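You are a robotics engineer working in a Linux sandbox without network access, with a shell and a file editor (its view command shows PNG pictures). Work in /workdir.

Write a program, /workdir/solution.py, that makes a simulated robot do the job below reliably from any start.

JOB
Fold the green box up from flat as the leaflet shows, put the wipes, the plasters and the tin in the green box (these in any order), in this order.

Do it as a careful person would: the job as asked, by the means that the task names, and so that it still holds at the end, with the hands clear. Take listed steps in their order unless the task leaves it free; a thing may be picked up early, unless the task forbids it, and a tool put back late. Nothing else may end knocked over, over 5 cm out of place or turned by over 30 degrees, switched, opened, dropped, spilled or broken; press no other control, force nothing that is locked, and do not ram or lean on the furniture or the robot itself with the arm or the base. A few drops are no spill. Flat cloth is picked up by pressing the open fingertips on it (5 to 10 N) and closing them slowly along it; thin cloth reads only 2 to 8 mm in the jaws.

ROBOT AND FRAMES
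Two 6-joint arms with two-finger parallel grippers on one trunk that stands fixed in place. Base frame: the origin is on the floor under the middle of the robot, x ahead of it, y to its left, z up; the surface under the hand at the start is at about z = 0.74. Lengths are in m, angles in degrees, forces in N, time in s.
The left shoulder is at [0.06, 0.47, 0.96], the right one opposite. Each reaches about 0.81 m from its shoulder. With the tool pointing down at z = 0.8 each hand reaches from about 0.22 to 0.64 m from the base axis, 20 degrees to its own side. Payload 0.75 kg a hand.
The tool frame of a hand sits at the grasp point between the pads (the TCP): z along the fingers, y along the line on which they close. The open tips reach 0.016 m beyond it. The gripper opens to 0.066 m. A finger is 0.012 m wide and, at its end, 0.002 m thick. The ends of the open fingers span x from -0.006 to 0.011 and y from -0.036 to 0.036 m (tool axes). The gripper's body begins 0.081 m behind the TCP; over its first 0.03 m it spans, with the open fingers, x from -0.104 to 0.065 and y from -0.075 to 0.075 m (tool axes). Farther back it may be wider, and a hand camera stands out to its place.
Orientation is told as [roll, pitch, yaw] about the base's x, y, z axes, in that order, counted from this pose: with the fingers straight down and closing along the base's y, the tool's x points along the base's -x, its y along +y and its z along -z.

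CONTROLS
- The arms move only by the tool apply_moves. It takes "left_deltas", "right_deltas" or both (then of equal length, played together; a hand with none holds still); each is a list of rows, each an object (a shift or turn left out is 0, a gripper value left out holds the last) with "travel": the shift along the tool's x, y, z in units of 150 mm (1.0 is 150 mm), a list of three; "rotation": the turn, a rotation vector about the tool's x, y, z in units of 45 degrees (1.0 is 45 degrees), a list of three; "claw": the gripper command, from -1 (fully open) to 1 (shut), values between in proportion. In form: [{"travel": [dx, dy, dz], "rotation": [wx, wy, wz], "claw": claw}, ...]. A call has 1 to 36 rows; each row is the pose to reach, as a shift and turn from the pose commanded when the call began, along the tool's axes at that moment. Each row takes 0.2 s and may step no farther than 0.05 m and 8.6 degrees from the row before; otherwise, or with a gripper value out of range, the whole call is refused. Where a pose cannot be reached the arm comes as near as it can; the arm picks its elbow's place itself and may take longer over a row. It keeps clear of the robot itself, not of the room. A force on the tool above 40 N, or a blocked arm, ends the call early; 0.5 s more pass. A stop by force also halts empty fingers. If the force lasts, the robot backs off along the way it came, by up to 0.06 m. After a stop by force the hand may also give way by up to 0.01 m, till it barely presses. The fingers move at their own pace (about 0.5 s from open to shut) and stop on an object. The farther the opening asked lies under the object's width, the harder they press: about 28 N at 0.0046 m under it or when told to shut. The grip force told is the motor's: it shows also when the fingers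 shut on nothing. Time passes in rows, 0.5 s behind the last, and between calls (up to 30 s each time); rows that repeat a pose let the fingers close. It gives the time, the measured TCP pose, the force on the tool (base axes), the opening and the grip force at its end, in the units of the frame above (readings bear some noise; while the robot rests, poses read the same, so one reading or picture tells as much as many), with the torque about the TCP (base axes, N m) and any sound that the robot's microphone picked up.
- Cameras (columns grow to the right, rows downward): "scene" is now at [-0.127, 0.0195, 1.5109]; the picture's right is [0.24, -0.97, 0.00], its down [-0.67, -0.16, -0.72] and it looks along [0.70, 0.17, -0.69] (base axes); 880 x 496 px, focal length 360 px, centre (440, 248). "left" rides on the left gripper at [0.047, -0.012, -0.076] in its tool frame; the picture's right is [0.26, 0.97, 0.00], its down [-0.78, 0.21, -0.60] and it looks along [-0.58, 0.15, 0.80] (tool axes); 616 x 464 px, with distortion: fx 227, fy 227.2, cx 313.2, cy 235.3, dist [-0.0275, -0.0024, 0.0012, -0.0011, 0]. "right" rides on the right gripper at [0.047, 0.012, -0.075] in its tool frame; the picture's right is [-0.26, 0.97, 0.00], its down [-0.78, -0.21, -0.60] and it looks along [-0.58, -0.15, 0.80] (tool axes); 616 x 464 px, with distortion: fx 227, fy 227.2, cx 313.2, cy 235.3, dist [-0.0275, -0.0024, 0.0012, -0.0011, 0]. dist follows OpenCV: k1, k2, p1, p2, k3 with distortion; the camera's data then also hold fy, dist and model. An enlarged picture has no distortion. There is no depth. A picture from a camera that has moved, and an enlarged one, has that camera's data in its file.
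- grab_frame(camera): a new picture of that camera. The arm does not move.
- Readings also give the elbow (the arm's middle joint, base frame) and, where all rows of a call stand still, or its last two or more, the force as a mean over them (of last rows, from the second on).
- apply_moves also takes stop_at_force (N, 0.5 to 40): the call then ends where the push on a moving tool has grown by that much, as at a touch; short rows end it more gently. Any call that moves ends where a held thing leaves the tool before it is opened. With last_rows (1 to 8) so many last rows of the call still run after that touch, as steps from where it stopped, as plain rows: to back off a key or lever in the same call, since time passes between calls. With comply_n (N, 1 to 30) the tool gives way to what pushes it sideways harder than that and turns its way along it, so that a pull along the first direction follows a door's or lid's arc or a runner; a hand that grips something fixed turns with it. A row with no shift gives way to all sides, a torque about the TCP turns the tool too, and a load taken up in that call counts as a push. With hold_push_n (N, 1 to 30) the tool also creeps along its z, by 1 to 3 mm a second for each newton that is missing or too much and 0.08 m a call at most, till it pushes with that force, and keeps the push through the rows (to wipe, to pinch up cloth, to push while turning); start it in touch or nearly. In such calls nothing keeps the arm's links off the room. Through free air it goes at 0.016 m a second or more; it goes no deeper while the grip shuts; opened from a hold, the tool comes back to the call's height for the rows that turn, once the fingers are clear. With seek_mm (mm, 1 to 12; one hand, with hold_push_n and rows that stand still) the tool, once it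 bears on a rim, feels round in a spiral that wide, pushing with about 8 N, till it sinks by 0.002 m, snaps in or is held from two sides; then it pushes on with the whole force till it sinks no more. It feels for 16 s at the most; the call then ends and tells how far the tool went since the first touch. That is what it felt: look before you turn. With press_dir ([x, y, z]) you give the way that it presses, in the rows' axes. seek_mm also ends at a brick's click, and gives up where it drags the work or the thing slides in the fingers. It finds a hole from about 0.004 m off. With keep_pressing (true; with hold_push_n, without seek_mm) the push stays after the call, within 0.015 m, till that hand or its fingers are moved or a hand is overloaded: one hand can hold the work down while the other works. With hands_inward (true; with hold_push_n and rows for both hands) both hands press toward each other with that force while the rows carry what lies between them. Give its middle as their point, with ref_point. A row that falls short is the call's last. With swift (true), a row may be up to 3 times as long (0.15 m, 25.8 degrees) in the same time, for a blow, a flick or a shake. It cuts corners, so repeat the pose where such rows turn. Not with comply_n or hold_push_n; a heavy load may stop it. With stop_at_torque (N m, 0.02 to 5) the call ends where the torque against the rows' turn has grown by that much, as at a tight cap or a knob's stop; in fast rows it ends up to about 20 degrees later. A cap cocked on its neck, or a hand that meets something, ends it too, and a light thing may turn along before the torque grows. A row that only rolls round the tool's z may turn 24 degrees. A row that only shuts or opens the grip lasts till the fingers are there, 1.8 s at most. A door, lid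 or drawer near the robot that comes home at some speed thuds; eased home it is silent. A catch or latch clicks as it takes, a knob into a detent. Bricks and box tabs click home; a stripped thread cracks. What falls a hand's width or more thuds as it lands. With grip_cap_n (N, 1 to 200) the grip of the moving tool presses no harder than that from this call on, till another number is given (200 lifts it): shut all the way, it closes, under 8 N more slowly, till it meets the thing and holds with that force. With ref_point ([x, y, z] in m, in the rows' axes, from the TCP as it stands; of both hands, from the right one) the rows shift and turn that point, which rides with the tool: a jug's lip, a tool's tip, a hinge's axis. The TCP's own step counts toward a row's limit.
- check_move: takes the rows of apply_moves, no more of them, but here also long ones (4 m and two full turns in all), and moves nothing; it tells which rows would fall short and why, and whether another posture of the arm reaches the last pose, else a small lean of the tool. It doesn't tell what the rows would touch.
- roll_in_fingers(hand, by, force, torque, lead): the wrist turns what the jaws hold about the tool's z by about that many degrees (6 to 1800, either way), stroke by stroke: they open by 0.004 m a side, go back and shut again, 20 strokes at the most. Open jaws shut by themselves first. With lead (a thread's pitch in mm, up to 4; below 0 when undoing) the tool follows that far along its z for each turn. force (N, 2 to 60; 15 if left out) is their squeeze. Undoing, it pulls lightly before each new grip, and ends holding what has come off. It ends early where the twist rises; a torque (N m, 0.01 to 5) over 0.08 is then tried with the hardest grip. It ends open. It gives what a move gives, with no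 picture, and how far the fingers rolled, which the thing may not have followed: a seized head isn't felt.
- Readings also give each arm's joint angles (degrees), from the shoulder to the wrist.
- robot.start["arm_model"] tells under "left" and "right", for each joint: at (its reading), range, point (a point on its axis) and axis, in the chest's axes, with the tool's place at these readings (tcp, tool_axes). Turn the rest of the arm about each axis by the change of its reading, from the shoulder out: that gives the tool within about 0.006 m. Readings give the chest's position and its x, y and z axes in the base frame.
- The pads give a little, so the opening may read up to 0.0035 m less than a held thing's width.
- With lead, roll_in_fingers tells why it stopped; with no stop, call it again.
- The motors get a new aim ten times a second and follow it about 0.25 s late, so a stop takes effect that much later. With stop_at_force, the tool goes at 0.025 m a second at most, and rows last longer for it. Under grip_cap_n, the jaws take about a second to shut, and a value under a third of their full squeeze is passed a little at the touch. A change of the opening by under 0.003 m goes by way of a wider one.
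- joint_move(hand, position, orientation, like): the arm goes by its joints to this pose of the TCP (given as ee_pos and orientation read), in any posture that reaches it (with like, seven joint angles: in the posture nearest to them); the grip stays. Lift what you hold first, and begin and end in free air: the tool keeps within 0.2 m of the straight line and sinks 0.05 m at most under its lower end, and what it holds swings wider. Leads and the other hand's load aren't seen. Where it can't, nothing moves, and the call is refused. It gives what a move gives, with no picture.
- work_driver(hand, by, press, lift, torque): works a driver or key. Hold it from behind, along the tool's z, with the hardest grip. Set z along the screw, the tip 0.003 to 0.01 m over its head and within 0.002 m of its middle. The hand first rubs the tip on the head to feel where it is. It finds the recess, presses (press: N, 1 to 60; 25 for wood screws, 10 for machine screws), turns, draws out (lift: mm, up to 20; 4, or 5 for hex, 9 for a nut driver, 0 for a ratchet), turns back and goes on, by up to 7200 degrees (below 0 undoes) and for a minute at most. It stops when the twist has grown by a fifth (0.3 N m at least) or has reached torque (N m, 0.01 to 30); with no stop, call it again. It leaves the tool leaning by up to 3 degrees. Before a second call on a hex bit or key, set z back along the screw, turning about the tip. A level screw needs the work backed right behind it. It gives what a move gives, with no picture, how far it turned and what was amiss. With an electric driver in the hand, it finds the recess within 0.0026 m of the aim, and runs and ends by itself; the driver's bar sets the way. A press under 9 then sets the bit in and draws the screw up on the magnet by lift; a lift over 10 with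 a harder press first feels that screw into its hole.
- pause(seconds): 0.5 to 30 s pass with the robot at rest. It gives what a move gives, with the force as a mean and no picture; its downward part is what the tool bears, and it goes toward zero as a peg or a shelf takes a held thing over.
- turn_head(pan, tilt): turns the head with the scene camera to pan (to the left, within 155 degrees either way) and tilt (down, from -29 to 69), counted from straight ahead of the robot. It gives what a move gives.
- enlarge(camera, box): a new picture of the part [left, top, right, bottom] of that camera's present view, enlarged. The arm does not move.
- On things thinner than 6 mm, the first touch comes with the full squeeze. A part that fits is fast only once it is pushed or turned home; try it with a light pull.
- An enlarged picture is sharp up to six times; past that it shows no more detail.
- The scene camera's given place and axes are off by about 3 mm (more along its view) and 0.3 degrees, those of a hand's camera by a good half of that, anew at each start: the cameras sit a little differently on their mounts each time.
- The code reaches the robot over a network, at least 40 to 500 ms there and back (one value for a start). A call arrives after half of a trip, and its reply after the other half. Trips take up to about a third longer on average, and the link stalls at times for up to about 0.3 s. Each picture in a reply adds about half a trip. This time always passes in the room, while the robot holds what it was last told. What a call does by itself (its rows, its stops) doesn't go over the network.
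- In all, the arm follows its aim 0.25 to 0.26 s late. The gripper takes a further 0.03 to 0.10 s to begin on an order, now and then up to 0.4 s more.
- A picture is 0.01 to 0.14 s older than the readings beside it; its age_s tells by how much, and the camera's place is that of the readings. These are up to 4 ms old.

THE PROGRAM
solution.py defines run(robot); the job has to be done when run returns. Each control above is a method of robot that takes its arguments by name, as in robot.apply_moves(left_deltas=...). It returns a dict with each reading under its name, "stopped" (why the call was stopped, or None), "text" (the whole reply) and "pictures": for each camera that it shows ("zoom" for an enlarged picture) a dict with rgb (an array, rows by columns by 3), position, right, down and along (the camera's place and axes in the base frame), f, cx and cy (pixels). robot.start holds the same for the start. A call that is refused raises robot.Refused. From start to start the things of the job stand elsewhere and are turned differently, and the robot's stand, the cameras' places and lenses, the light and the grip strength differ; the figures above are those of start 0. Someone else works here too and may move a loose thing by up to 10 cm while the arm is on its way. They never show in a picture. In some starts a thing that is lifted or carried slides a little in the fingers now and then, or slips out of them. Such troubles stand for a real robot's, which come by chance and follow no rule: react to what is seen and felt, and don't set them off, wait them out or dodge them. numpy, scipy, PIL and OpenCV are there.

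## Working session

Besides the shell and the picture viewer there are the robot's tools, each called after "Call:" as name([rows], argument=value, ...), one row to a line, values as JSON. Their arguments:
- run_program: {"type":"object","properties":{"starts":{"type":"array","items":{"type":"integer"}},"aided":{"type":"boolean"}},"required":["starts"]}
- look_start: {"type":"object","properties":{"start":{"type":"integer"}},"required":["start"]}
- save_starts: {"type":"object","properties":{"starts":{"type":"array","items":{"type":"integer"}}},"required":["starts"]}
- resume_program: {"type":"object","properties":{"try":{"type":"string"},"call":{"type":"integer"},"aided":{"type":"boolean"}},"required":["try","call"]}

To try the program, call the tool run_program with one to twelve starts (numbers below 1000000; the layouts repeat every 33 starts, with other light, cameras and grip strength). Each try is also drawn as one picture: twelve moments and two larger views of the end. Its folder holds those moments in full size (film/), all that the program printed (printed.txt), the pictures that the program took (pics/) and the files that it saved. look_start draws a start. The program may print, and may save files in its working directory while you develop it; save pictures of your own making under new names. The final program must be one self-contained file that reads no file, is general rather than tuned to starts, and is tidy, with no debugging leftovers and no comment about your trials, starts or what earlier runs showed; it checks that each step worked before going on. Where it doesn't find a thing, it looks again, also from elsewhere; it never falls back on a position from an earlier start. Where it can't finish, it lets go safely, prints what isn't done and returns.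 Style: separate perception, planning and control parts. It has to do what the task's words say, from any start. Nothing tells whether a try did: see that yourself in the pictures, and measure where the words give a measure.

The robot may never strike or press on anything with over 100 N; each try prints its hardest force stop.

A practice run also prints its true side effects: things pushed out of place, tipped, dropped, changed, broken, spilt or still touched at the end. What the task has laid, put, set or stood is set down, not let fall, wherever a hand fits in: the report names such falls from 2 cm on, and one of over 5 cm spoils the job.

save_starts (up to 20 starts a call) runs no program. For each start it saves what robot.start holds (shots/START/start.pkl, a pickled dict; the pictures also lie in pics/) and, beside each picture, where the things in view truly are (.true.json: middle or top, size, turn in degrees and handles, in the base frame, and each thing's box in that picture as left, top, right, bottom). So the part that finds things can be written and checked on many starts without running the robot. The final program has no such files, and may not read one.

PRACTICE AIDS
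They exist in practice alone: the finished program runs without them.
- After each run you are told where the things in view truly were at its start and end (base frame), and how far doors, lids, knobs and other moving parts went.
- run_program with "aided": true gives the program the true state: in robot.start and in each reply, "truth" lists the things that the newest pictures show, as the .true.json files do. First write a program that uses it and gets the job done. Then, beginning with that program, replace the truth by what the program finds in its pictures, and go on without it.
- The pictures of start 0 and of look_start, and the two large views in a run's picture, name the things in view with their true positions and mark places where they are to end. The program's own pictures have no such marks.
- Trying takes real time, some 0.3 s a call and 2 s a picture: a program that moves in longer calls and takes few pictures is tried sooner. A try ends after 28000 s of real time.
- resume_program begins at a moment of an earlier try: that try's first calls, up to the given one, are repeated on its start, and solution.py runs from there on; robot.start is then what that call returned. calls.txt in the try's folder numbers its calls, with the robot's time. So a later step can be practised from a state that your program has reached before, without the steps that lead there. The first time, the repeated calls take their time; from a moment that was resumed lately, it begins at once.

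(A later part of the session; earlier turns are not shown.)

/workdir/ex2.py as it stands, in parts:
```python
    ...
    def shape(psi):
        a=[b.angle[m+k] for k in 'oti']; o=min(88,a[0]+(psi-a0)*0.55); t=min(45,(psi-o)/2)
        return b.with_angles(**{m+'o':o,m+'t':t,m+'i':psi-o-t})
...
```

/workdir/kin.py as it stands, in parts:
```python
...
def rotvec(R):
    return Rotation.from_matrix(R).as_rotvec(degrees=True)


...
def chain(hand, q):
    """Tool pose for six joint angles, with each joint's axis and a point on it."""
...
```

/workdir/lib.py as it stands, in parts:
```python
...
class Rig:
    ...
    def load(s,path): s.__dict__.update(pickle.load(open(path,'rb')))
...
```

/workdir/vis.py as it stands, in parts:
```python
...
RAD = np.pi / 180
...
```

Call:
run_program(starts=[1,2,3])

```text
start 1: the program ran to its end; ended at 122 s after 77 calls; force stops 0; side effects: none; picture: runs/025_start1/film.png
truly, at the start (base frame, m): green box middle [0.261, 0.209, 0.741], turned -53.0 degrees; wipes middle [0.376, -0.088, 0.762], turned -48.0 degrees; green box inside top [0.264, 0.212, 0.743], turned -53.0 degrees; plasters middle [0.432, -0.031, 0.759], turned -45.0 degrees; tin middle [0.489, 0.026, 0.761], turned -45.0 degrees; small bamboo board middle [0.436, -0.027, 0.743], turned -45.0 degrees; green box right inner wall middle [0.377, 0.057, 0.741], turned to 0.0 degrees (shut 90.0, open 0.0); green box right wall top middle [0.358, 0.082, 0.741], turned to 0.0 degrees (shut 90.0, open 0.0); green box right front ear middle [0.264, 0.058, 0.741], turned to 0.0 degrees (shut 90.0, open 0.0); green box right outer wall middle [0.338, 0.108, 0.741], turned to 0.0 degrees (shut 90.0, open 0.0); green box back wall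 middle [0.333, 0.264, 0.741], turned to 0.0 degrees (shut 90.0, open 0.0); green box right back ear middle [0.406, 0.167, 0.741], turned to 0.0 degrees (shut 90.0, open 0.0); green box left back ear middle [0.257, 0.361, 0.741], turned to 0.0 degrees (shut 90.0, open 0.0); green box front wall middle [0.189, 0.154, 0.741], turned to 0.0 degrees (shut 90.0, open 0.0); orange t-shirt middle [0.614, 0.145, 0.792], its own corners (two of the hem, then the upper outer ends) [[0.673, 0.241, 0.795], [0.725, 0.186, 0.79], [0.682, 0.118, 0.791], [0.589, 0.212, 0.793]], the middle of its top edge [0.69, 0.226, 0.791], 28% lying open; soap pump leaflet middle [0.736, 0.365, 0.873], turned -45.0 degrees
truly, at the end (base frame, m): green box middle [0.261, 0.209, 0.741], turned -53.0 degrees; wipes middle [0.376, -0.088, 0.762], turned -48.0 degrees; green box inside top [0.264, 0.212, 0.743], turned -53.0 degrees; plasters middle [0.432, -0.031, 0.759], turned -45.0 degrees; tin middle [0.489, 0.026, 0.761], turned -45.0 degrees; box leaflet middle [0.446, 0.69, 0.873], turned -45.0 degrees; small bamboo board middle [0.436, -0.027, 0.743], turned -45.0 degrees; green box right front ear middle [0.264, 0.058, 0.741], turned to 0.0 degrees (shut 90.0, open 0.0); green box right inner wall middle [0.377, 0.057, 0.741], turned to 0.0 degrees (shut 90.0, open 0.0); green box left back ear middle [0.257, 0.361, 0.741], turned to 0.0 degrees (shut 90.0, open 0.0); green box right wall top middle [0.358, 0.082, 0.741], turned to 0.0 degrees (shut 90.0, open 0.0); green box right outer wall middle [0.338, 0.108, 0.741], turned to 0.0 degrees (shut 90.0, open 0.0); green box back wall middle [0.333, 0.264, 0.741], turned to 0.0 degrees (shut 90.0, open 0.0); soap pump leaflet middle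 [0.736, 0.365, 0.873], turned -45.0 degrees; green box left outer wall middle [0.183, 0.31, 0.741], turned to 0.0 degrees (shut 90.0, open 0.0)
truly, parts that move: green box right inner wall turns from 90 (shut) to 0 (open) degrees: 0 at the start, 0 to 0 on the way, 0 at the end; green box right wall top turns from 90 (shut) to 0 (open) degrees: 0 at the start, 0 to 0 on the way, 0 at the end; green box right front ear turns from 90 (shut) to 0 (open) degrees: 0 at the start, 0 to 0 on the way, 0 at the end; green box right outer wall turns from 90 (shut) to 0 (open) degrees: 0 at the start, 0 to 0 on the way, 0 at the end; green box back wall turns from 90 (shut) to 0 (open) degrees: 0 at the start, 0 to 0 on the way, 0 at the end; green box right back ear turns from 90 (shut) to 0 (open) degrees: 0 at the start, 0 to 0 on the way, 0 at the end; green box left back ear turns from 90 (shut) to 0 (open) degrees: 0 at the start, 0 to 0 on the way, 0 at the end; green box front wall turns from 90 (shut) to 0 (open) degrees: 0 at the start, 0 to 0 on the way, 0 at the end
122.3

start 2: the program ran to its end; ended at 37 s after 19 calls; force stops 0; side effects: soap leaflet was pushed out of place; soap leaflet is still touched; picture: runs/025_start2/film.png
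truly, at the start (base frame, m): green box middle [0.281, 0.187, 0.741], turned -63.0 degrees; wipes middle [0.522, -0.015, 0.762], turned 139.0 degrees; green box inside top [0.284, 0.188, 0.743], turned -63.0 degrees; plasters middle [0.474, -0.079, 0.759], turned 143.0 degrees; tin middle [0.426, -0.143, 0.761], turned 143.0 degrees; green box back wall middle [0.362, 0.228, 0.741], turned to 0.0 degrees (shut 90.0, open 0.0); green box left back ear middle [0.305, 0.336, 0.741], turned to 0.0 degrees (shut 90.0, open 0.0); green box right front ear middle [0.257, 0.037, 0.741], turned to 0.0 degrees (shut 90.0, open 0.0); green box right inner wall middle [0.368, 0.016, 0.741], turned to 0.0 degrees (shut 90.0, open 0.0); green box right back ear middle [0.416, 0.118, 0.741], turned to 0.0 degrees (shut 90.0, open 0.0); green box right wall top middle [0.353, 0.044, 0.741], turned to 0.0 degrees (shut 90.0, open 0.0); green box left outer wall middle [0.223, 0.3, 0.741], turned to 0.0 degrees (shut 90.0, open 0.0); green box right outer wall middle [0.339, 0.073, 0.741], turned to 0.0 degrees (shut 90.0, open 0.0); orange t-shirt middle [0.614, 0.145, 0.792], its own corners (two of the hem, then the upper outer ends) [[0.673, 0.241, 0.795], [0.725, 0.186, 0.79], [0.682, 0.118, 0.791], [0.589, 0.212, 0.793]], the middle of its top edge [0.69, 0.226, 0.791], 28% lying open; green box left wall top middle [0.208, 0.329, 0.741], turned to 0.0 degrees (shut 90.0, open 0.0); small bamboo board middle [0.471, -0.083, 0.743], turned 143.0 degrees
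truly, at the end (base frame, m): green box middle [0.281, 0.187, 0.741], turned -63.0 degrees; wipes middle [0.522, -0.015, 0.762], turned 139.0 degrees; green box inside top [0.284, 0.188, 0.743], turned -63.0 degrees; plasters middle [0.474, -0.079, 0.759], turned 143.0 degrees; tin middle [0.426, -0.143, 0.761], turned 143.0 degrees; soap pump leaflet middle [0.804, 0.362, 0.884], turned -45.0 degrees; small bamboo board middle [0.471, -0.083, 0.743], turned 143.0 degrees; orange t-shirt middle [0.614, 0.145, 0.792], its own corners (two of the hem, then the upper outer ends) [[0.673, 0.241, 0.795], [0.725, 0.186, 0.79], [0.682, 0.118, 0.791], [0.589, 0.212, 0.793]], the middle of its top edge [0.69, 0.226, 0.791], 28% lying open; green box right inner wall middle [0.368, 0.016, 0.741], turned to 0.0 degrees (shut 90.0, open 0.0); folded blue t-shirt middle [0.627, 0.144, 0.771], turned -44.0 degrees; folded blue t-shirt middle [0.631, 0.154, 0.75], turned -46.0 degrees; green box right front ear middle [0.257, 0.037, 0.741], turned to 0.0 degrees (shut 90.0, open 0.0); green box right wall top middle [0.353, 0.044, 0.741], turned to 0.0 degrees (shut 90.0, open 0.0); green box right outer wall middle [0.339, 0.073, 0.741], turned to 0.0 degrees (shut 90.0, open 0.0); box leaflet middle [0.409, 0.675, 0.873], turned -44.0 degrees
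truly, parts that move: green box back wall turns from 90 (shut) to 0 (open) degrees: 0 at the start, 0 to 0 on the way, 0 at the end; green box left back ear turns from 90 (shut) to 0 (open) degrees: 0 at the start, 0 to 0 on the way, 0 at the end; green box right front ear turns from 90 (shut) to 0 (open) degrees: 0 at the start, 0 to 0 on the way, 0 at the end; green box right inner wall turns from 90 (shut) to 0 (open) degrees: 0 at the start, 0 to 0 on the way, 0 at the end; green box right back ear turns from 90 (shut) to 0 (open) degrees: 0 at the start, 0 to 0 on the way, 0 at the end; green box right wall top turns from 90 (shut) to 0 (open) degrees: 0 at the start, 0 to 0 on the way, 0 at the end; green box left outer wall turns from 90 (shut) to 0 (open) degrees: 0 at the start, 0 to 0 on the way, 0 at the end; green box right outer wall turns from 90 (shut) to 0 (open) degrees: 0 at the start, 0 to 0 on the way, 0 at the end
17 turn about the tool's z of: [260.0, -80.0]
right joints allow a turn about the tool's z of: [140.0, -200.0]
chest position: [-0.0001, 0.0001, 0.9599]
chest axes: [[1.0, 0.0003, 0.0002], [-0.0003, 1.0, 0.0001], [-0.0002, -0.0001, 1.0]]
head pan, tilt: [5.6, 55.3]
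stops so far: 1
stopped in row 4 (left hand): the arm was blocked (hand on something outside); the commanded pose is now the measured one
36.4

start 3: the program ran to its end; ended at 120 s after 77 calls; force stops 0; side effects: none; picture: runs/025_start3/film.png
truly, at the start (base frame, m): green box middle [0.263, 0.208, 0.741], turned -67.0 degrees; wipes middle [0.457, -0.091, 0.762], turned -46.0 degrees; green box inside top [0.266, 0.21, 0.743], turned -67.0 degrees; plasters middle [0.511, -0.032, 0.759], turned -43.0 degrees; tin middle [0.565, 0.027, 0.761], turned -42.0 degrees; green box right inner wall middle [0.337, 0.032, 0.741], turned to 0.0 degrees (shut 90.0, open 0.0); green box right wall top middle [0.325, 0.061, 0.741], turned to 0.0 degrees (shut 90.0, open 0.0); green box right outer wall middle [0.312, 0.091, 0.741], turned to 0.0 degrees (shut 90.0, open 0.0); small bamboo board middle [0.514, -0.028, 0.743], turned -42.0 degrees; green box right front ear middle [0.228, 0.061, 0.741], turned to 0.0 degrees (shut 90.0, open 0.0); green box right back ear middle [0.392, 0.13, 0.741], turned to 0.0 degrees (shut 90.0, open 0.0); green box back wall middle [0.346, 0.243, 0.741], turned to 0.0 degrees (shut 90.0, open 0.0); green box front wall middle [0.179, 0.173, 0.741], turned to 0.0 degrees (shut 90.0, open 0.0); green box left back ear middle [0.297, 0.356, 0.741], turned to 0.0 degrees (shut 90.0, open 0.0); green box left outer wall middle [0.213, 0.326, 0.741], turned to 0.0 degrees (shut 90.0, open 0.0); green box left wall top middle [0.2, 0.356, 0.741], turned to 0.0 degrees (shut 90.0, open 0.0)
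truly, at the end (base frame, m): green box middle [0.263, 0.208, 0.741], turned -67.0 degrees; wipes middle [0.457, -0.091, 0.762], turned -46.0 degrees; green box inside top [0.266, 0.21, 0.743], turned -67.0 degrees; plasters middle [0.511, -0.032, 0.759], turned -43.0 degrees; tin middle [0.565, 0.027, 0.761], turned -42.0 degrees; green box left back ear middle [0.297, 0.356, 0.741], turned to 0.0 degrees (shut 90.0, open 0.0); green box left inner wall middle [0.188, 0.385, 0.741], turned to 0.0 degrees (shut 90.0, open 0.0); green box left wall top middle [0.2, 0.356, 0.741], turned to 0.0 degrees (shut 90.0, open 0.0); box leaflet middle [0.47, 0.654, 0.873], turned -49.0 degrees; green box left outer wall middle [0.213, 0.326, 0.741], turned to 0.0 degrees (shut 90.0, open 0.0); green box back wall middle [0.346, 0.243, 0.741], turned to 0.0 degrees (shut 90.0, open 0.0); green box front wall middle [0.179, 0.173, 0.741], turned to 0.0 degrees (shut 90.0, open 0.0); green box right back ear middle [0.392, 0.13, 0.741], turned to 0.0 degrees (shut 90.0, open 0.0); green box right outer wall middle [0.312, 0.091, 0.741], turned to 0.0 degrees (shut 90.0, open 0.0); green box right wall top middle [0.325, 0.061, 0.741], turned to 0.0 degrees (shut 90.0, open 0.0)
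truly, parts that move: green box right inner wall turns from 90 (shut) to 0 (open) degrees: 0 at the start, 0 to 0 on the way, 0 at the end; green box right wall top turns from 90 (shut) to 0 (open) degrees: 0 at the start, 0 to 0 on the way, 0 at the end; green box right outer wall turns from 90 (shut) to 0 (open) degrees: 0 at the start, 0 to 0 on the way, 0 at the end; green box right front ear turns from 90 (shut) to 0 (open) degrees: 0 at the start, 0 to 0 on the way, 0 at the end; green box right back ear turns from 90 (shut) to 0 (open) degrees: 0 at the start, 0 to 0 on the way, 0 at the end; green box back wall turns from 90 (shut) to 0 (open) degrees: 0 at the start, 0 to 0 on the way, 0 at the end; green box front wall turns from 90 (shut) to 0 (open) degrees: 0 at the start, 0 to 0 on the way, 0 at the end; green box left back ear turns from 90 (shut) to 0 (open) degrees: 0 at the start, 0 to 0 on the way, 0 at the end
119.8
```

```bash
cd /workdir; ls runs | tail -3; python3 -c "
import pickle,numpy as np,glob
np.set_printoptions(precision=2,suppress=True,linewidth=200)
f=sorted(glob.glob('runs/*/ident.pkl'))[0]; L=np.array(pickle.load(open(f,'rb'))['left'])
for a,b in list(zip(L,L[1:]))[:26]: print(b[:6]-a[:6],b[6:12]-b[:6],b[18:21],b[-2:])
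"
```

```text
025_start1
025_start2
025_start3
[-4.85  0.1   2.24 -1.3  -1.63 -2.27] [ 0.33  0.08 -0.17  0.94  0.68 -0.19] [0.4 1.8 0.4] [4. 0.]
[ 1.38 -1.32 -1.63 -7.69  2.15 -0.37] [-0.09  1.3   0.68  1.2   0.14 -0.11] [-1.1  0.2 -1.9] [3. 0.]
[ 11.2   -6.19   6.69  10.56  -5.16 -10.09] [ 0.15  1.04 -0.31  0.56  0.19  0.16] [ 2.7  1.6 -0.8] [5. 0.]
[-7.47 -0.94 -0.29 -3.5   0.69 -0.46] [ 0.09  1.04 -0.12  1.01  0.29 -0.05] [ 2.4  1.5 -1.1] [2. 0.]
[ 4.58 -1.06 -2.54  0.34 -0.16 19.53] [-0.37  1.23  0.39  0.52  0.61 -0.62] [ 0.5  0.3 -1.5] [3. 0.]
[  3.68 -21.65   7.15 -17.99   0.26  -7.3 ] [-0.78  0.73 -0.19  1.34  0.64 -0.76] [ 3.   1.3 -0.2] [5. 0.]
[ 4.22 -0.34 -0.04 -0.23  0.45  0.19] [-0.33  0.52  0.09  0.68 -0.03 -0.64] [ 1.8  1.  -0.5] [3. 0.]
[-0.57 -1.01  0.29 -1.01  3.01  2.53] [ 0.15  0.52 -0.18  0.41 -0.18 -0.03] [ 2.   0.9 -0.3] [1. 0.]
[  6.79 -16.86  10.29  -2.45 -22.28   8.42] [-0.84  0.39 -0.08  1.56  0.85 -1.49] [2.5 1.9 0.7] [8. 0.]
[0. 0. 0. 0. 0. 0.] [-0.8   0.37 -0.05  1.36  0.85 -1.4 ] [ 1.8  0.9 -0.2] [0. 1.]
[-6.35  0.95  2.11 -0.12 -1.85  4.28] [-0.25 -0.24  0.04  1.44  0.37 -1.22] [-0.1  0.7  1.3] [2. 0.]
[ 5.37 10.51 -1.73  3.07 -1.64  0.01] [ 0.02 -0.67  1.08  0.83 -0.17 -0.53] [-2.2  0.6 -0.6] [2. 0.]
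[-21.55  -1.62   7.15  -6.78   8.15 -16.68] [ 0.75  0.34 -0.03  1.29 -0.47  0.08] [ 2.3  1.4 -0.8] [4. 0.]
[13.58 -1.65  0.32  5.02  0.91 -0.71] [-0.2   0.62 -0.02  0.85  0.05 -0.89] [ 1.8  1.1 -0.3] [3. 0.]
[-0.17  1.51 -4.87  7.26 -1.46  0.86] [-0.24 -0.4   0.99  1.09  0.57 -1.19] [-1.7 -1.8  0.4] [3. 0.]
[  6.39 -10.17  -3.28 -17.19  -6.55 -18.73] [-0.68  0.5   0.62  1.1   0.42 -0.81] [ 0.1  0.3 -0.3] [7. 0.]
[-0.23 -1.5   1.24  1.12  0.4   0.65] [-0.61  0.3  -0.22  1.58  0.28 -1.66] [1.8 0.6 1.4] [2. 0.]
[-10.08  -0.52  -1.6   -0.14   0.31  -0.44] [-0.84  0.55  0.51  1.81  0.82 -1.28] [ 0.4  0.6 -1.9] [2. 0.]
[-14.23  14.23   4.85   9.89  21.68  22.21] [ 0.02 -0.53  0.03  0.62 -0.13 -0.63] [0.4 0.1 1.5] [9. 0.]
[ 1.03  4.09  0.31 -0.44  1.34  7.15] [-0.12 -0.5  -0.04  0.96 -0.15 -0.45] [1.  0.1 0.7] [3. 0.]
[0. 0. 0. 0. 0. 0.] [-0.14 -0.39  0.01  0.96 -0.03 -0.53] [-0.4  0.5  0.7] [0. 1.]
[ 8.42  0.51 -0.1  -0.1   0.75 18.01] [-0.18 -0.63  0.3   0.78 -0.07 -0.6 ] [-0.2 -0.4  0.1] [2. 0.]
[  8.97   6.58 -22.31   5.96 -13.42 -14.95] [-0.37 -0.11  0.72  0.74  0.57 -0.41] [-2.  -0.7 -0.5] [8. 0.]
[-0.54 -3.38 19.57 -0.29 -1.15 -1.43] [ 0.22  0.23 -0.28  0.62  0.47 -0.22] [2.1 0.3 0.5] [5. 0.]
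[ 1.13 -0.65 -1.24 -0.14 15.04 -8.25] [-0.41  0.35  0.96  0.86 -0.13 -0.78] [ 0.9  0.  -1.7] [3. 0.]
[ 21.81  -1.09  -7.15 -12.44  -3.29  -4.73] [-0.14  0.29  0.66  0.56  0.08  0.18] [ 1.9 -1.4 -2.4] [6. 0.]
```

```bash
cd /workdir; cat > ana5.py <<'E'
import pickle,glob
from kin import *
np.set_printoptions(precision=2,suppress=True,linewidth=200)
def grav(h,q):
    p,R,ax,pt=chain(h,q); V=np.array([pt[2]-pt[1],pt[3]-pt[2],R[:,0],R[:,1],R[:,2]])
    return np.array([np.cross(V,-Z)@a for a in ax])
use={0:[],1:[0,1,2,4],2:[1,2,4],3:[2,4],4:[2,4],5:[2]}
for f in sorted(glob.glob('runs/025*/ident.pkl')):
  for h,L in pickle.load(open(f,'rb')).items():
    L=np.array(L); L=L[L[:,-1]==0]
    if len(L)<30: continue
    print(f,h,'ik-vs-read',(L[:,6:12]-L[:,12:18]).mean(0),(L[:,6:12]-L[:,12:18]).std(0))
    G=np.array([grav(h,q) for q in L[:,:6]]); res=[]
    for j in range(6):
        best=None
        for w in (0.05,0.1,0.2,0.3,0.45,0.6,0.8):
            s=[0]
            for d in np.diff(L[:,j]): s.append(np.clip(s[-1]+d/w,-1,1))
            A=np.c_[np.ones(len(L)),s,G[:,j,use[j]]][1:]; y=(L[:,6+j]-L[:,j])[1:]
            c=np.linalg.lstsq(A,y,rcond=None)[0]; r=y-A@c
            if best is None or r.std()<best[0]: best=(r.std(),w,c,r)
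        print('  ',j,'raw %.2f res %.2f'%(y.std(),best[0]),best[1],best[2]); res.append(best[3])
    res=np.array(res).T
    E=np.array([chain(h,q+r)[0]-chain(h,q)[0] for q,r in zip(L[1:,:6],res)])*1000
    E0=np.array([chain(h,l[6:12])[0]-chain(h,l[:6])[0] for l in L[1:]])*1000
    print('  cart raw',E0.mean(0),E0.std(0),'res',E.std(0))
E
python3 ana5.py; sed -n 1,12p runs/025_start1/calls.txt | cut -c1-300
```

```text
runs/025_start1/ident.pkl left ik-vs-read [-0.01 -0.12  0.08 -0.07 -0.01  0.1 ] [0.04 0.04 0.05 0.07 0.05 0.09]
   0 raw 0.29 res 0.26 0.3 [-0.09 -0.14]
   1 raw 0.57 res 0.27 0.6 [-0.34 -0.53  3.24  1.33 -0.08  0.19]
   2 raw 0.47 res 0.18 0.45 [-0.64 -0.47  4.3   0.52 -0.03]
   3 raw 0.46 res 0.40 0.05 [ 0.55 -0.18 -0.51  0.31]
   4 raw 0.36 res 0.27 0.8 [ 0.44 -0.22  0.56  0.07]
   5 raw 0.46 res 0.41 0.3 [-0.29 -0.19  0.39]
  cart raw [ 0.27 -1.18 -0.78] [2.26 1.3  3.32] res [0.88 1.1  1.37]
runs/025_start1/ident.pkl right ik-vs-read [ 0.02 -0.11  0.1  -0.05  0.03  0.08] [0.04 0.1  0.18 0.06 0.11 0.06]
   0 raw 0.23 res 0.22 0.05 [-0.37 -0.06]
   1 raw 0.79 res 0.27 0.8 [-1.2  -0.83  1.91  4.07 -0.34  0.38]
   2 raw 0.57 res 0.43 0.1 [ 1.72 -0.39 -4.48 -0.4   0.28]
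   3 raw 0.50 res 0.35 0.05 [-0.19 -0.3  -1.75  0.08]
   4 raw 0.42 res 0.32 0.05 [-0.38 -0.24 -0.37  0.12]
   5 raw 0.40 res 0.35 0.8 [-0.46 -0.19  0.12]
  cart raw [-0.67  0.48 -7.72] [1.76 1.52 6.48] res [1.13 1.54 2.93]
runs/025_start3/ident.pkl left ik-vs-read [-0.01 -0.11  0.09 -0.   -0.    0.03] [0.07 0.04 0.04 0.09 0.05 0.11]
   0 raw 0.35 res 0.31 0.2 [-0.1  -0.17]
   1 raw 0.54 res 0.29 0.8 [ 0.31 -0.44  1.24 -0.63 -0.19 -0.1 ]
   2 raw 0.45 res 0.20 0.45 [ 0.14 -0.38  0.44  0.09  0.27]
   3 raw 0.49 res 0.44 0.6 [ 0.8  -0.18  0.29 -0.25]
   4 raw 0.39 res 0.23 0.2 [-0.21 -0.29 -0.47  0.06]
   5 raw 0.52 res 0.49 0.2 [-0.39 -0.17  0.31]
  cart raw [-0.32 -1.54 -2.5 ] [1.88 1.66 3.14] res [1.15 1.26 1.78]
runs/025_start3/ident.pkl right ik-vs-read [ 0.01 -0.12  0.11  0.01 -0.03  0.05] [0.03 0.03 0.06 0.08 0.06 0.07]
   0 raw 0.21 res 0.19 0.05 [-0.19 -0.1 ]
   1 raw 0.64 res 0.30 0.6 [-0.05 -0.7   4.61 -0.23  0.16 -0.01]
   2 raw 0.49 res 0.25 0.3 [-0.27 -0.43  1.77 -0.04  0.26]
   3 raw 0.53 res 0.42 0.8 [ 0.91 -0.26 -1.05  0.4 ]
   4 raw 0.36 res 0.26 0.2 [-0.94 -0.23 -0.64  0.28]
   5 raw 0.44 res 0.36 0.45 [-0.54 -0.19  0.86]
  cart raw [-0.45  0.88 -3.87] [2.14 1.55 5.1 ] res [0.9  1.24 2.3 ]
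1 5.1 s apply_moves
2 6.5 s apply_moves
3 7.9 s apply_moves
4 9.7 s apply_moves
5 10.7 s apply_moves
6 12.0 s apply_moves
7 13.6 s apply_moves
8 14.8 s apply_moves
9 15.9 s apply_moves
10 18.2 s apply_moves
11 20.8 s pause
12 22.0 s apply_moves
```

```bash
cd /workdir; cat > ana6.py <<'E'
import pickle,glob
from kin import *
np.set_printoptions(precision=2,suppress=True,linewidth=200)
def load(h,q):
    p,R,ax,pt=chain(h,q)
    C=[((pt[1]+pt[2])/2,0.8,1),((pt[2]+pt[3])/2,0.9,2),(p-R[:,2]*0.125+R[:,0]*0.0,1.0,5)]
    tau=np.array([sum(m*9.8*np.cross(c-pt[j],-Z)@ax[j] for c,m,k in C if k>=j) for j in range(6)])
    J=np.r_[np.cross(ax,p+R[:,2]*0.016-pt).T*np.pi/180*1000,ax.T]
    return tau,J
def feats(h,Q,w):
    s=np.zeros(6); out=[]
    for a,b in zip(Q,Q[1:]):
        s=np.clip(s+(b-a)/w,-1,1); tau,J=load(h,b)
        out.append(np.c_[J,J*s,(J*s*np.abs(tau))[:,[1,2]],(J*tau)[:,1:5]])
    return np.array(out)
W=np.array([1,1,1,1.5,1.5,1.5])
for f in sorted(glob.glob('runs/025*/ident.pkl')):
  for h,L in pickle.load(open(f,'rb')).items():
    L=np.array(L); L=L[L[:,-1]==0]
    if len(L)<30: continue
    y=[]
    for l in L[1:]:
        (p,R),(p1,R1)=chain(h,l[:6])[:2],chain(h,l[6:12])[:2]; y.append(np.r_[(p1+R1[:,2]*.016-p-R[:,2]*.016)*1000,rotvec(R1@R.T)])
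    y=np.array(y); T=np.array([load(h,q)[0] for q in L[:,:6]]); print(f,h,'tau',T.mean(0),T.std(0))
    for w in (0.2,0.5,1.0):
        A=feats(h,L[:,:6],w); a=(A*W[:,None]).reshape(-1,A.shape[-1]); c=np.linalg.solve(a.T@a+np.eye(a.shape[1])*4,a.T@(y*W).ravel())
        print('  ',w,'raw',y.std(0),'res',(y-A@c).std(0))
        if w==0.5: print('     b',c[:6],'f',c[6:12],'fl',c[12:14],'g',c[14:])
E
python3 ana6.py
```

```text
runs/025_start1/ident.pkl left tau [ 0.    3.78  3.86 -0.29 -0.07 -0.  ] [0.   1.78 0.42 0.1  0.22 0.  ]
   0.2 raw [2.32 1.34 3.34 0.47 0.6  0.3 ] res [0.86 1.03 1.23 0.31 0.24 0.2 ]
   0.5 raw [2.32 1.34 3.34 0.47 0.6  0.3 ] res [0.9  1.12 1.05 0.31 0.21 0.21]
     b [ 0.07 -0.36 -0.51  0.6  -0.   -0.07] f [-0.15 -0.16 -0.35 -0.21 -0.18 -0.17] fl [-0.08 -0.02] g [ 0.11  0.18  0.68 -0.14]
   1.0 raw [2.32 1.34 3.34 0.47 0.6  0.3 ] res [1.03 1.17 1.42 0.32 0.26 0.23]
runs/025_start1/ident.pkl right tau [0.   7.49 4.15 0.22 0.02 0.  ] [0.   2.09 0.3  0.21 0.22 0.  ]
   0.2 raw [1.8  1.57 6.53 0.36 0.75 0.27] res [1.07 1.34 4.65 0.2  0.46 0.2 ]
   0.5 raw [1.8  1.57 6.53 0.36 0.75 0.27] res [1.05 1.32 3.64 0.23 0.37 0.21]
     b [-0.06 -0.16 -1.02  0.55 -0.05  0.17] f [-0.07 -0.68 -0.78 -0.14 -0.26 -0.22] fl [-0.    0.13] g [ 0.1   0.3  -0.21  0.3 ]
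   1.0 raw [1.8  1.57 6.53 0.36 0.75 0.27] res [1.13 1.34 2.76 0.25 0.33 0.21]
runs/025_start3/ident.pkl left tau [ 0.    4.05  3.92 -0.07 -0.08  0.  ] [0.   2.39 0.51 0.27 0.31 0.  ]
   0.2 raw [1.93 1.72 3.12 0.43 0.55 0.3 ] res [1.02 1.17 1.46 0.25 0.29 0.18]
   0.5 raw [1.93 1.72 3.12 0.43 0.55 0.3 ] res [0.83 1.1  1.17 0.24 0.23 0.21]
     b [ 0.2   0.07  0.16  0.19 -0.    0.14] f [-0.2  -0.1  -0.44 -0.15 -0.23 -0.14] fl [-0.08  0.01] g [ 0.04  0.   -0.35  0.34]
   1.0 raw [1.93 1.72 3.12 0.43 0.55 0.3 ] res [0.88 1.15 1.18 0.23 0.24 0.24]
runs/025_start3/ident.pkl right tau [ 0.    5.98  3.99  0.26  0.02 -0.  ] [0.   1.76 0.46 0.13 0.2  0.  ]
   0.2 raw [2.22 1.61 5.17 0.42 0.7  0.21] res [0.99 1.18 2.35 0.26 0.31 0.19]
   0.5 raw [2.22 1.61 5.17 0.42 0.7  0.21] res [0.97 1.12 2.05 0.24 0.28 0.19]
     b [-0.03 -0.59 -0.58  0.47 -0.28  0.04] f [-0.05  0.02 -0.36 -0.23 -0.18 -0.03] fl [-0.1  -0.01] g [0.15 0.21 0.19 0.73]
   1.0 raw [2.22 1.61 5.17 0.42 0.7  0.21] res [1.29 1.22 2.13 0.25 0.35 0.2 ]
```

```bash
cd /workdir
cat > ctl.py <<'E'
from vis import *
TIP = 0.016
TIP_SIDE = 0.004
FULL_OPEN = 0.066


class Interrupted(Exception):
    """A motion ended early or could not be made."""


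class SagModel:
    """Learns how far the soft joints rest from their aims: an offset, a load term and friction."""

    def __init__(self, hand):
        self.hand, self.slack = hand, np.zeros(6)
        self.weights = np.r_[np.zeros(6), 0, 0.09, 0.1, 0, 0.2, 0, np.ones(6)]
        self.C = np.diag(np.r_[0.15, 0.4, 0.4, 0.5, 0.3, 0.3, 0, 0.05, 0.1, 0.5, 0.4, 0, [0.25] * 6] ** 2)

    def loads(self, q):
        """Gravity torques, friction bands and the fingertips' Jacobian (mm and degrees)."""
        p, R, axes, points = chain(self.hand, q)
        masses = (((points[1] + points[2]) / 2, 0.8, 1), ((points[2] + points[3]) / 2, 0.9, 2), (p - 0.125 * R[:, 2], 1.0, 5))
        torque = sum(9.8 * m * (np.cross(c - points, -Z) * axes).sum(1) * (np.arange(6) <= last) for c, m, last in masses)
        band = np.array([0.13, 0.13 + 0.08 * abs(torque[1]), 0.4, 0.2, 0.22, 0.17])
        return torque, band, np.r_[np.cross(axes, p + TIP * R[:, 2] - points).T * RAD * 1000, axes.T]

    def aim(self, q, push):
        """The aim that brings the joints to q; push tells which way each is moving."""
        torque, band, _ = self.loads(q)
        offset, load, friction = self.weights.reshape(3, 6)
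        return q - offset - load * torque + friction * band * push

    def advance(self, before, after):
        self.slack = np.clip(self.slack + (after - before) / self.loads(after)[1], -1, 1)

    def learn(self, aim, p, R):
        torque, band, J = self.loads(aim)
        p0, R0 = chain(self.hand, aim)[:2]
        H = np.c_[J, J * torque, -J * band * self.slack]
        miss = np.r_[(p + TIP * R[:, 2] - p0 - TIP * R0[:, 2]) * 1000, rotvec(R @ R0.T)] - H @ self.weights
        self.C[:6, :6] += np.diag([0.07, 0.05, 0.05, 0.1, 0.06, 0.08]) ** 2
        K = self.C @ H.T @ np.linalg.inv(H @ self.C @ H.T + np.diag([0.7, 0.7, 0.8, 0.4, 0.4, 0.4]) ** 2)
        self.weights, self.C = self.weights + K @ miss, self.C - K @ H @ self.C
        return miss
E
cat > ana7.py <<'E'
import pickle,glob
from ctl import *
np.set_printoptions(precision=2,suppress=True,linewidth=200)
for f in sorted(glob.glob('runs/025*/ident.pkl')):
  for h,L in pickle.load(open(f,'rb')).items():
    L=np.array(L); L=L[L[:,-1]==0]; m=SagModel(h); E=[]
    for a,b in zip(L,L[1:]):
        m.advance(a[:6],b[:6]); E.append(m.learn(b[:6],*chain(h,b[6:12])[:2]))
    print(h,len(L),np.sqrt(np.mean(np.square(E[5:]),0)),m.weights.reshape(3,6).round(2).tolist())
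E
python3 ana7.py
```

```text
left 70 [1.04 0.96 1.14 0.3  0.26 0.22] [[-0.13, -0.36, -0.39, 0.52, -0.15, -0.22], [0.0, 0.11, 0.14, 0.68, -0.41, 0.0], [1.15, 1.13, 1.1, 0.99, 0.83, 0.94]]
right 70 [1.12 1.37 2.53 0.33 0.36 0.24] [[-0.25, -0.62, -0.32, 0.62, -0.31, -0.16], [0.0, 0.04, 0.15, -0.2, 0.28, 0.0], [0.58, 0.94, 0.83, 0.71, 1.15, 1.04]]
left 17 [ 4.4  25.58 23.89  0.86  1.98  1.72] [[4.48, -1.95, -1.2, 0.98, -0.26, 0.32], [0.0, 0.06, -0.12, -0.79, -0.13, 0.0], [2.93, 0.81, 1.52, 2.26, 2.65, 1.01]]
right 17 [1.09 1.05 1.59 0.25 0.34 0.33] [[-0.17, -0.6, -0.35, 0.29, -0.36, 0.01], [0.0, 0.1, 0.17, 0.23, 0.15, 0.0], [0.75, 0.95, 1.04, 0.74, 0.74, 0.89]]
left 70 [0.94 1.22 1.29 0.26 0.31 0.2 ] [[-0.05, -0.15, 0.29, 0.66, 0.05, -0.17], [0.0, 0.08, -0.01, 0.23, -0.02, 0.0], [1.37, 0.94, 1.08, 0.77, 1.13, 0.96]]
right 70 [0.91 1.14 2.02 0.25 0.3  0.24] [[-0.31, -0.43, -0.12, 0.24, -0.48, 0.03], [0.0, 0.1, 0.1, 0.29, 0.74, 0.0], [0.75, 1.01, 1.03, 0.98, 1.06, 0.8]]
```

```bash
cd /workdir; cat > ana8.py <<'E'
import pickle,glob
from ctl import *
np.set_printoptions(precision=2,suppress=True,linewidth=200)
for f in sorted(glob.glob('runs/025*/ident.pkl')):
  k=f.split('start')[1].split('/')[0]; st=pickle.load(open('shots/%s/start.pkl'%k,'rb'))
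  for h,L in pickle.load(open(f,'rb')).items():
    L=np.array(L); L=L[L[:,-1]==0]
    if len(L)<30: continue
    m=SagModel(h); A=[]; Yv=[]; p0=np.array(st[h+'_ee_pos'])
    for a,b in zip(L,L[1:]):
        m.advance(a[:6],b[:6]); t,band,J=m.loads(b[:6]); (p,R),(p1,R1)=chain(h,b[:6])[:2],chain(h,b[6:12])[:2]
        D=np.r_[np.cross(np.eye(3),p-p0).T*RAD*1000,np.eye(3)]
        A.append(np.c_[D,np.r_[np.eye(3),np.zeros((3,3))],J,(J*t)[:,1:5],-J*band*m.slack]); Yv.append(np.r_[(p1+R1[:,2]*.016-p-R[:,2]*.016)*1000,rotvec(R1@R.T)])
    A=np.array(A); y=np.array(Yv); W=np.array([1,1,1,2,2,2]); a=(A*W[:,None]).reshape(-1,A.shape[-1])
    c=np.linalg.solve(a.T@a+np.diag([.1]*3+[.01]*3+[10]*6+[4]*4+[.1]*6),a.T@(y*W).ravel())
    print(h,st[h+'_orientation'],'D',c[:3],'t',c[3:6],'b',c[6:12],'g',c[12:16],'f',c[16:],'res',(y-A@c).std(0))
E
python3 ana8.py
```

```text
left [0.4, 0.8, -0.1] D [-0.37 -1.1  -0.11] t [ 0.48 -0.81  7.52] b [-0.06  0.09 -0.03  0.04 -0.12  0.13] g [0.12 0.15 0.65 0.24] f [1.12 1.13 1.09 1.12 0.78 0.79] res [0.81 0.73 0.86 0.2  0.19 0.19]
right [-0.7, 0.5, 0.3] D [ 1.24 -0.95  0.07] t [ 0.12  0.55 11.99] b [ 0.01  0.03 -0.3  -0.08  0.16  0.11] g [0.15 0.16 0.43 0.29] f [0.51 0.91 0.71 0.65 1.17 1.02] res [0.91 1.05 2.41 0.16 0.28 0.17]
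left [0.5, 0.7, -0.2] D [-0.66 -0.73 -0.09] t [-0.65 -0.34  5.92] b [-0.05  0.11 -0.16 -0.01 -0.07  0.05] g [0.12 0.15 0.52 0.2 ] f [1.21 0.88 1.   0.62 0.98 0.78] res [0.76 0.79 0.94 0.18 0.2  0.15]
right [-0.8, 0.6, 0.2] D [ 1.07 -0.7   0.08] t [0.24 1.05 9.18] b [ 0.   -0.05  0.1   0.03  0.08  0.01] g [0.14 0.07 0.17 0.47] f [0.67 1.01 0.95 0.9  0.91 0.56] res [0.85 0.85 1.48 0.15 0.21 0.17]
```

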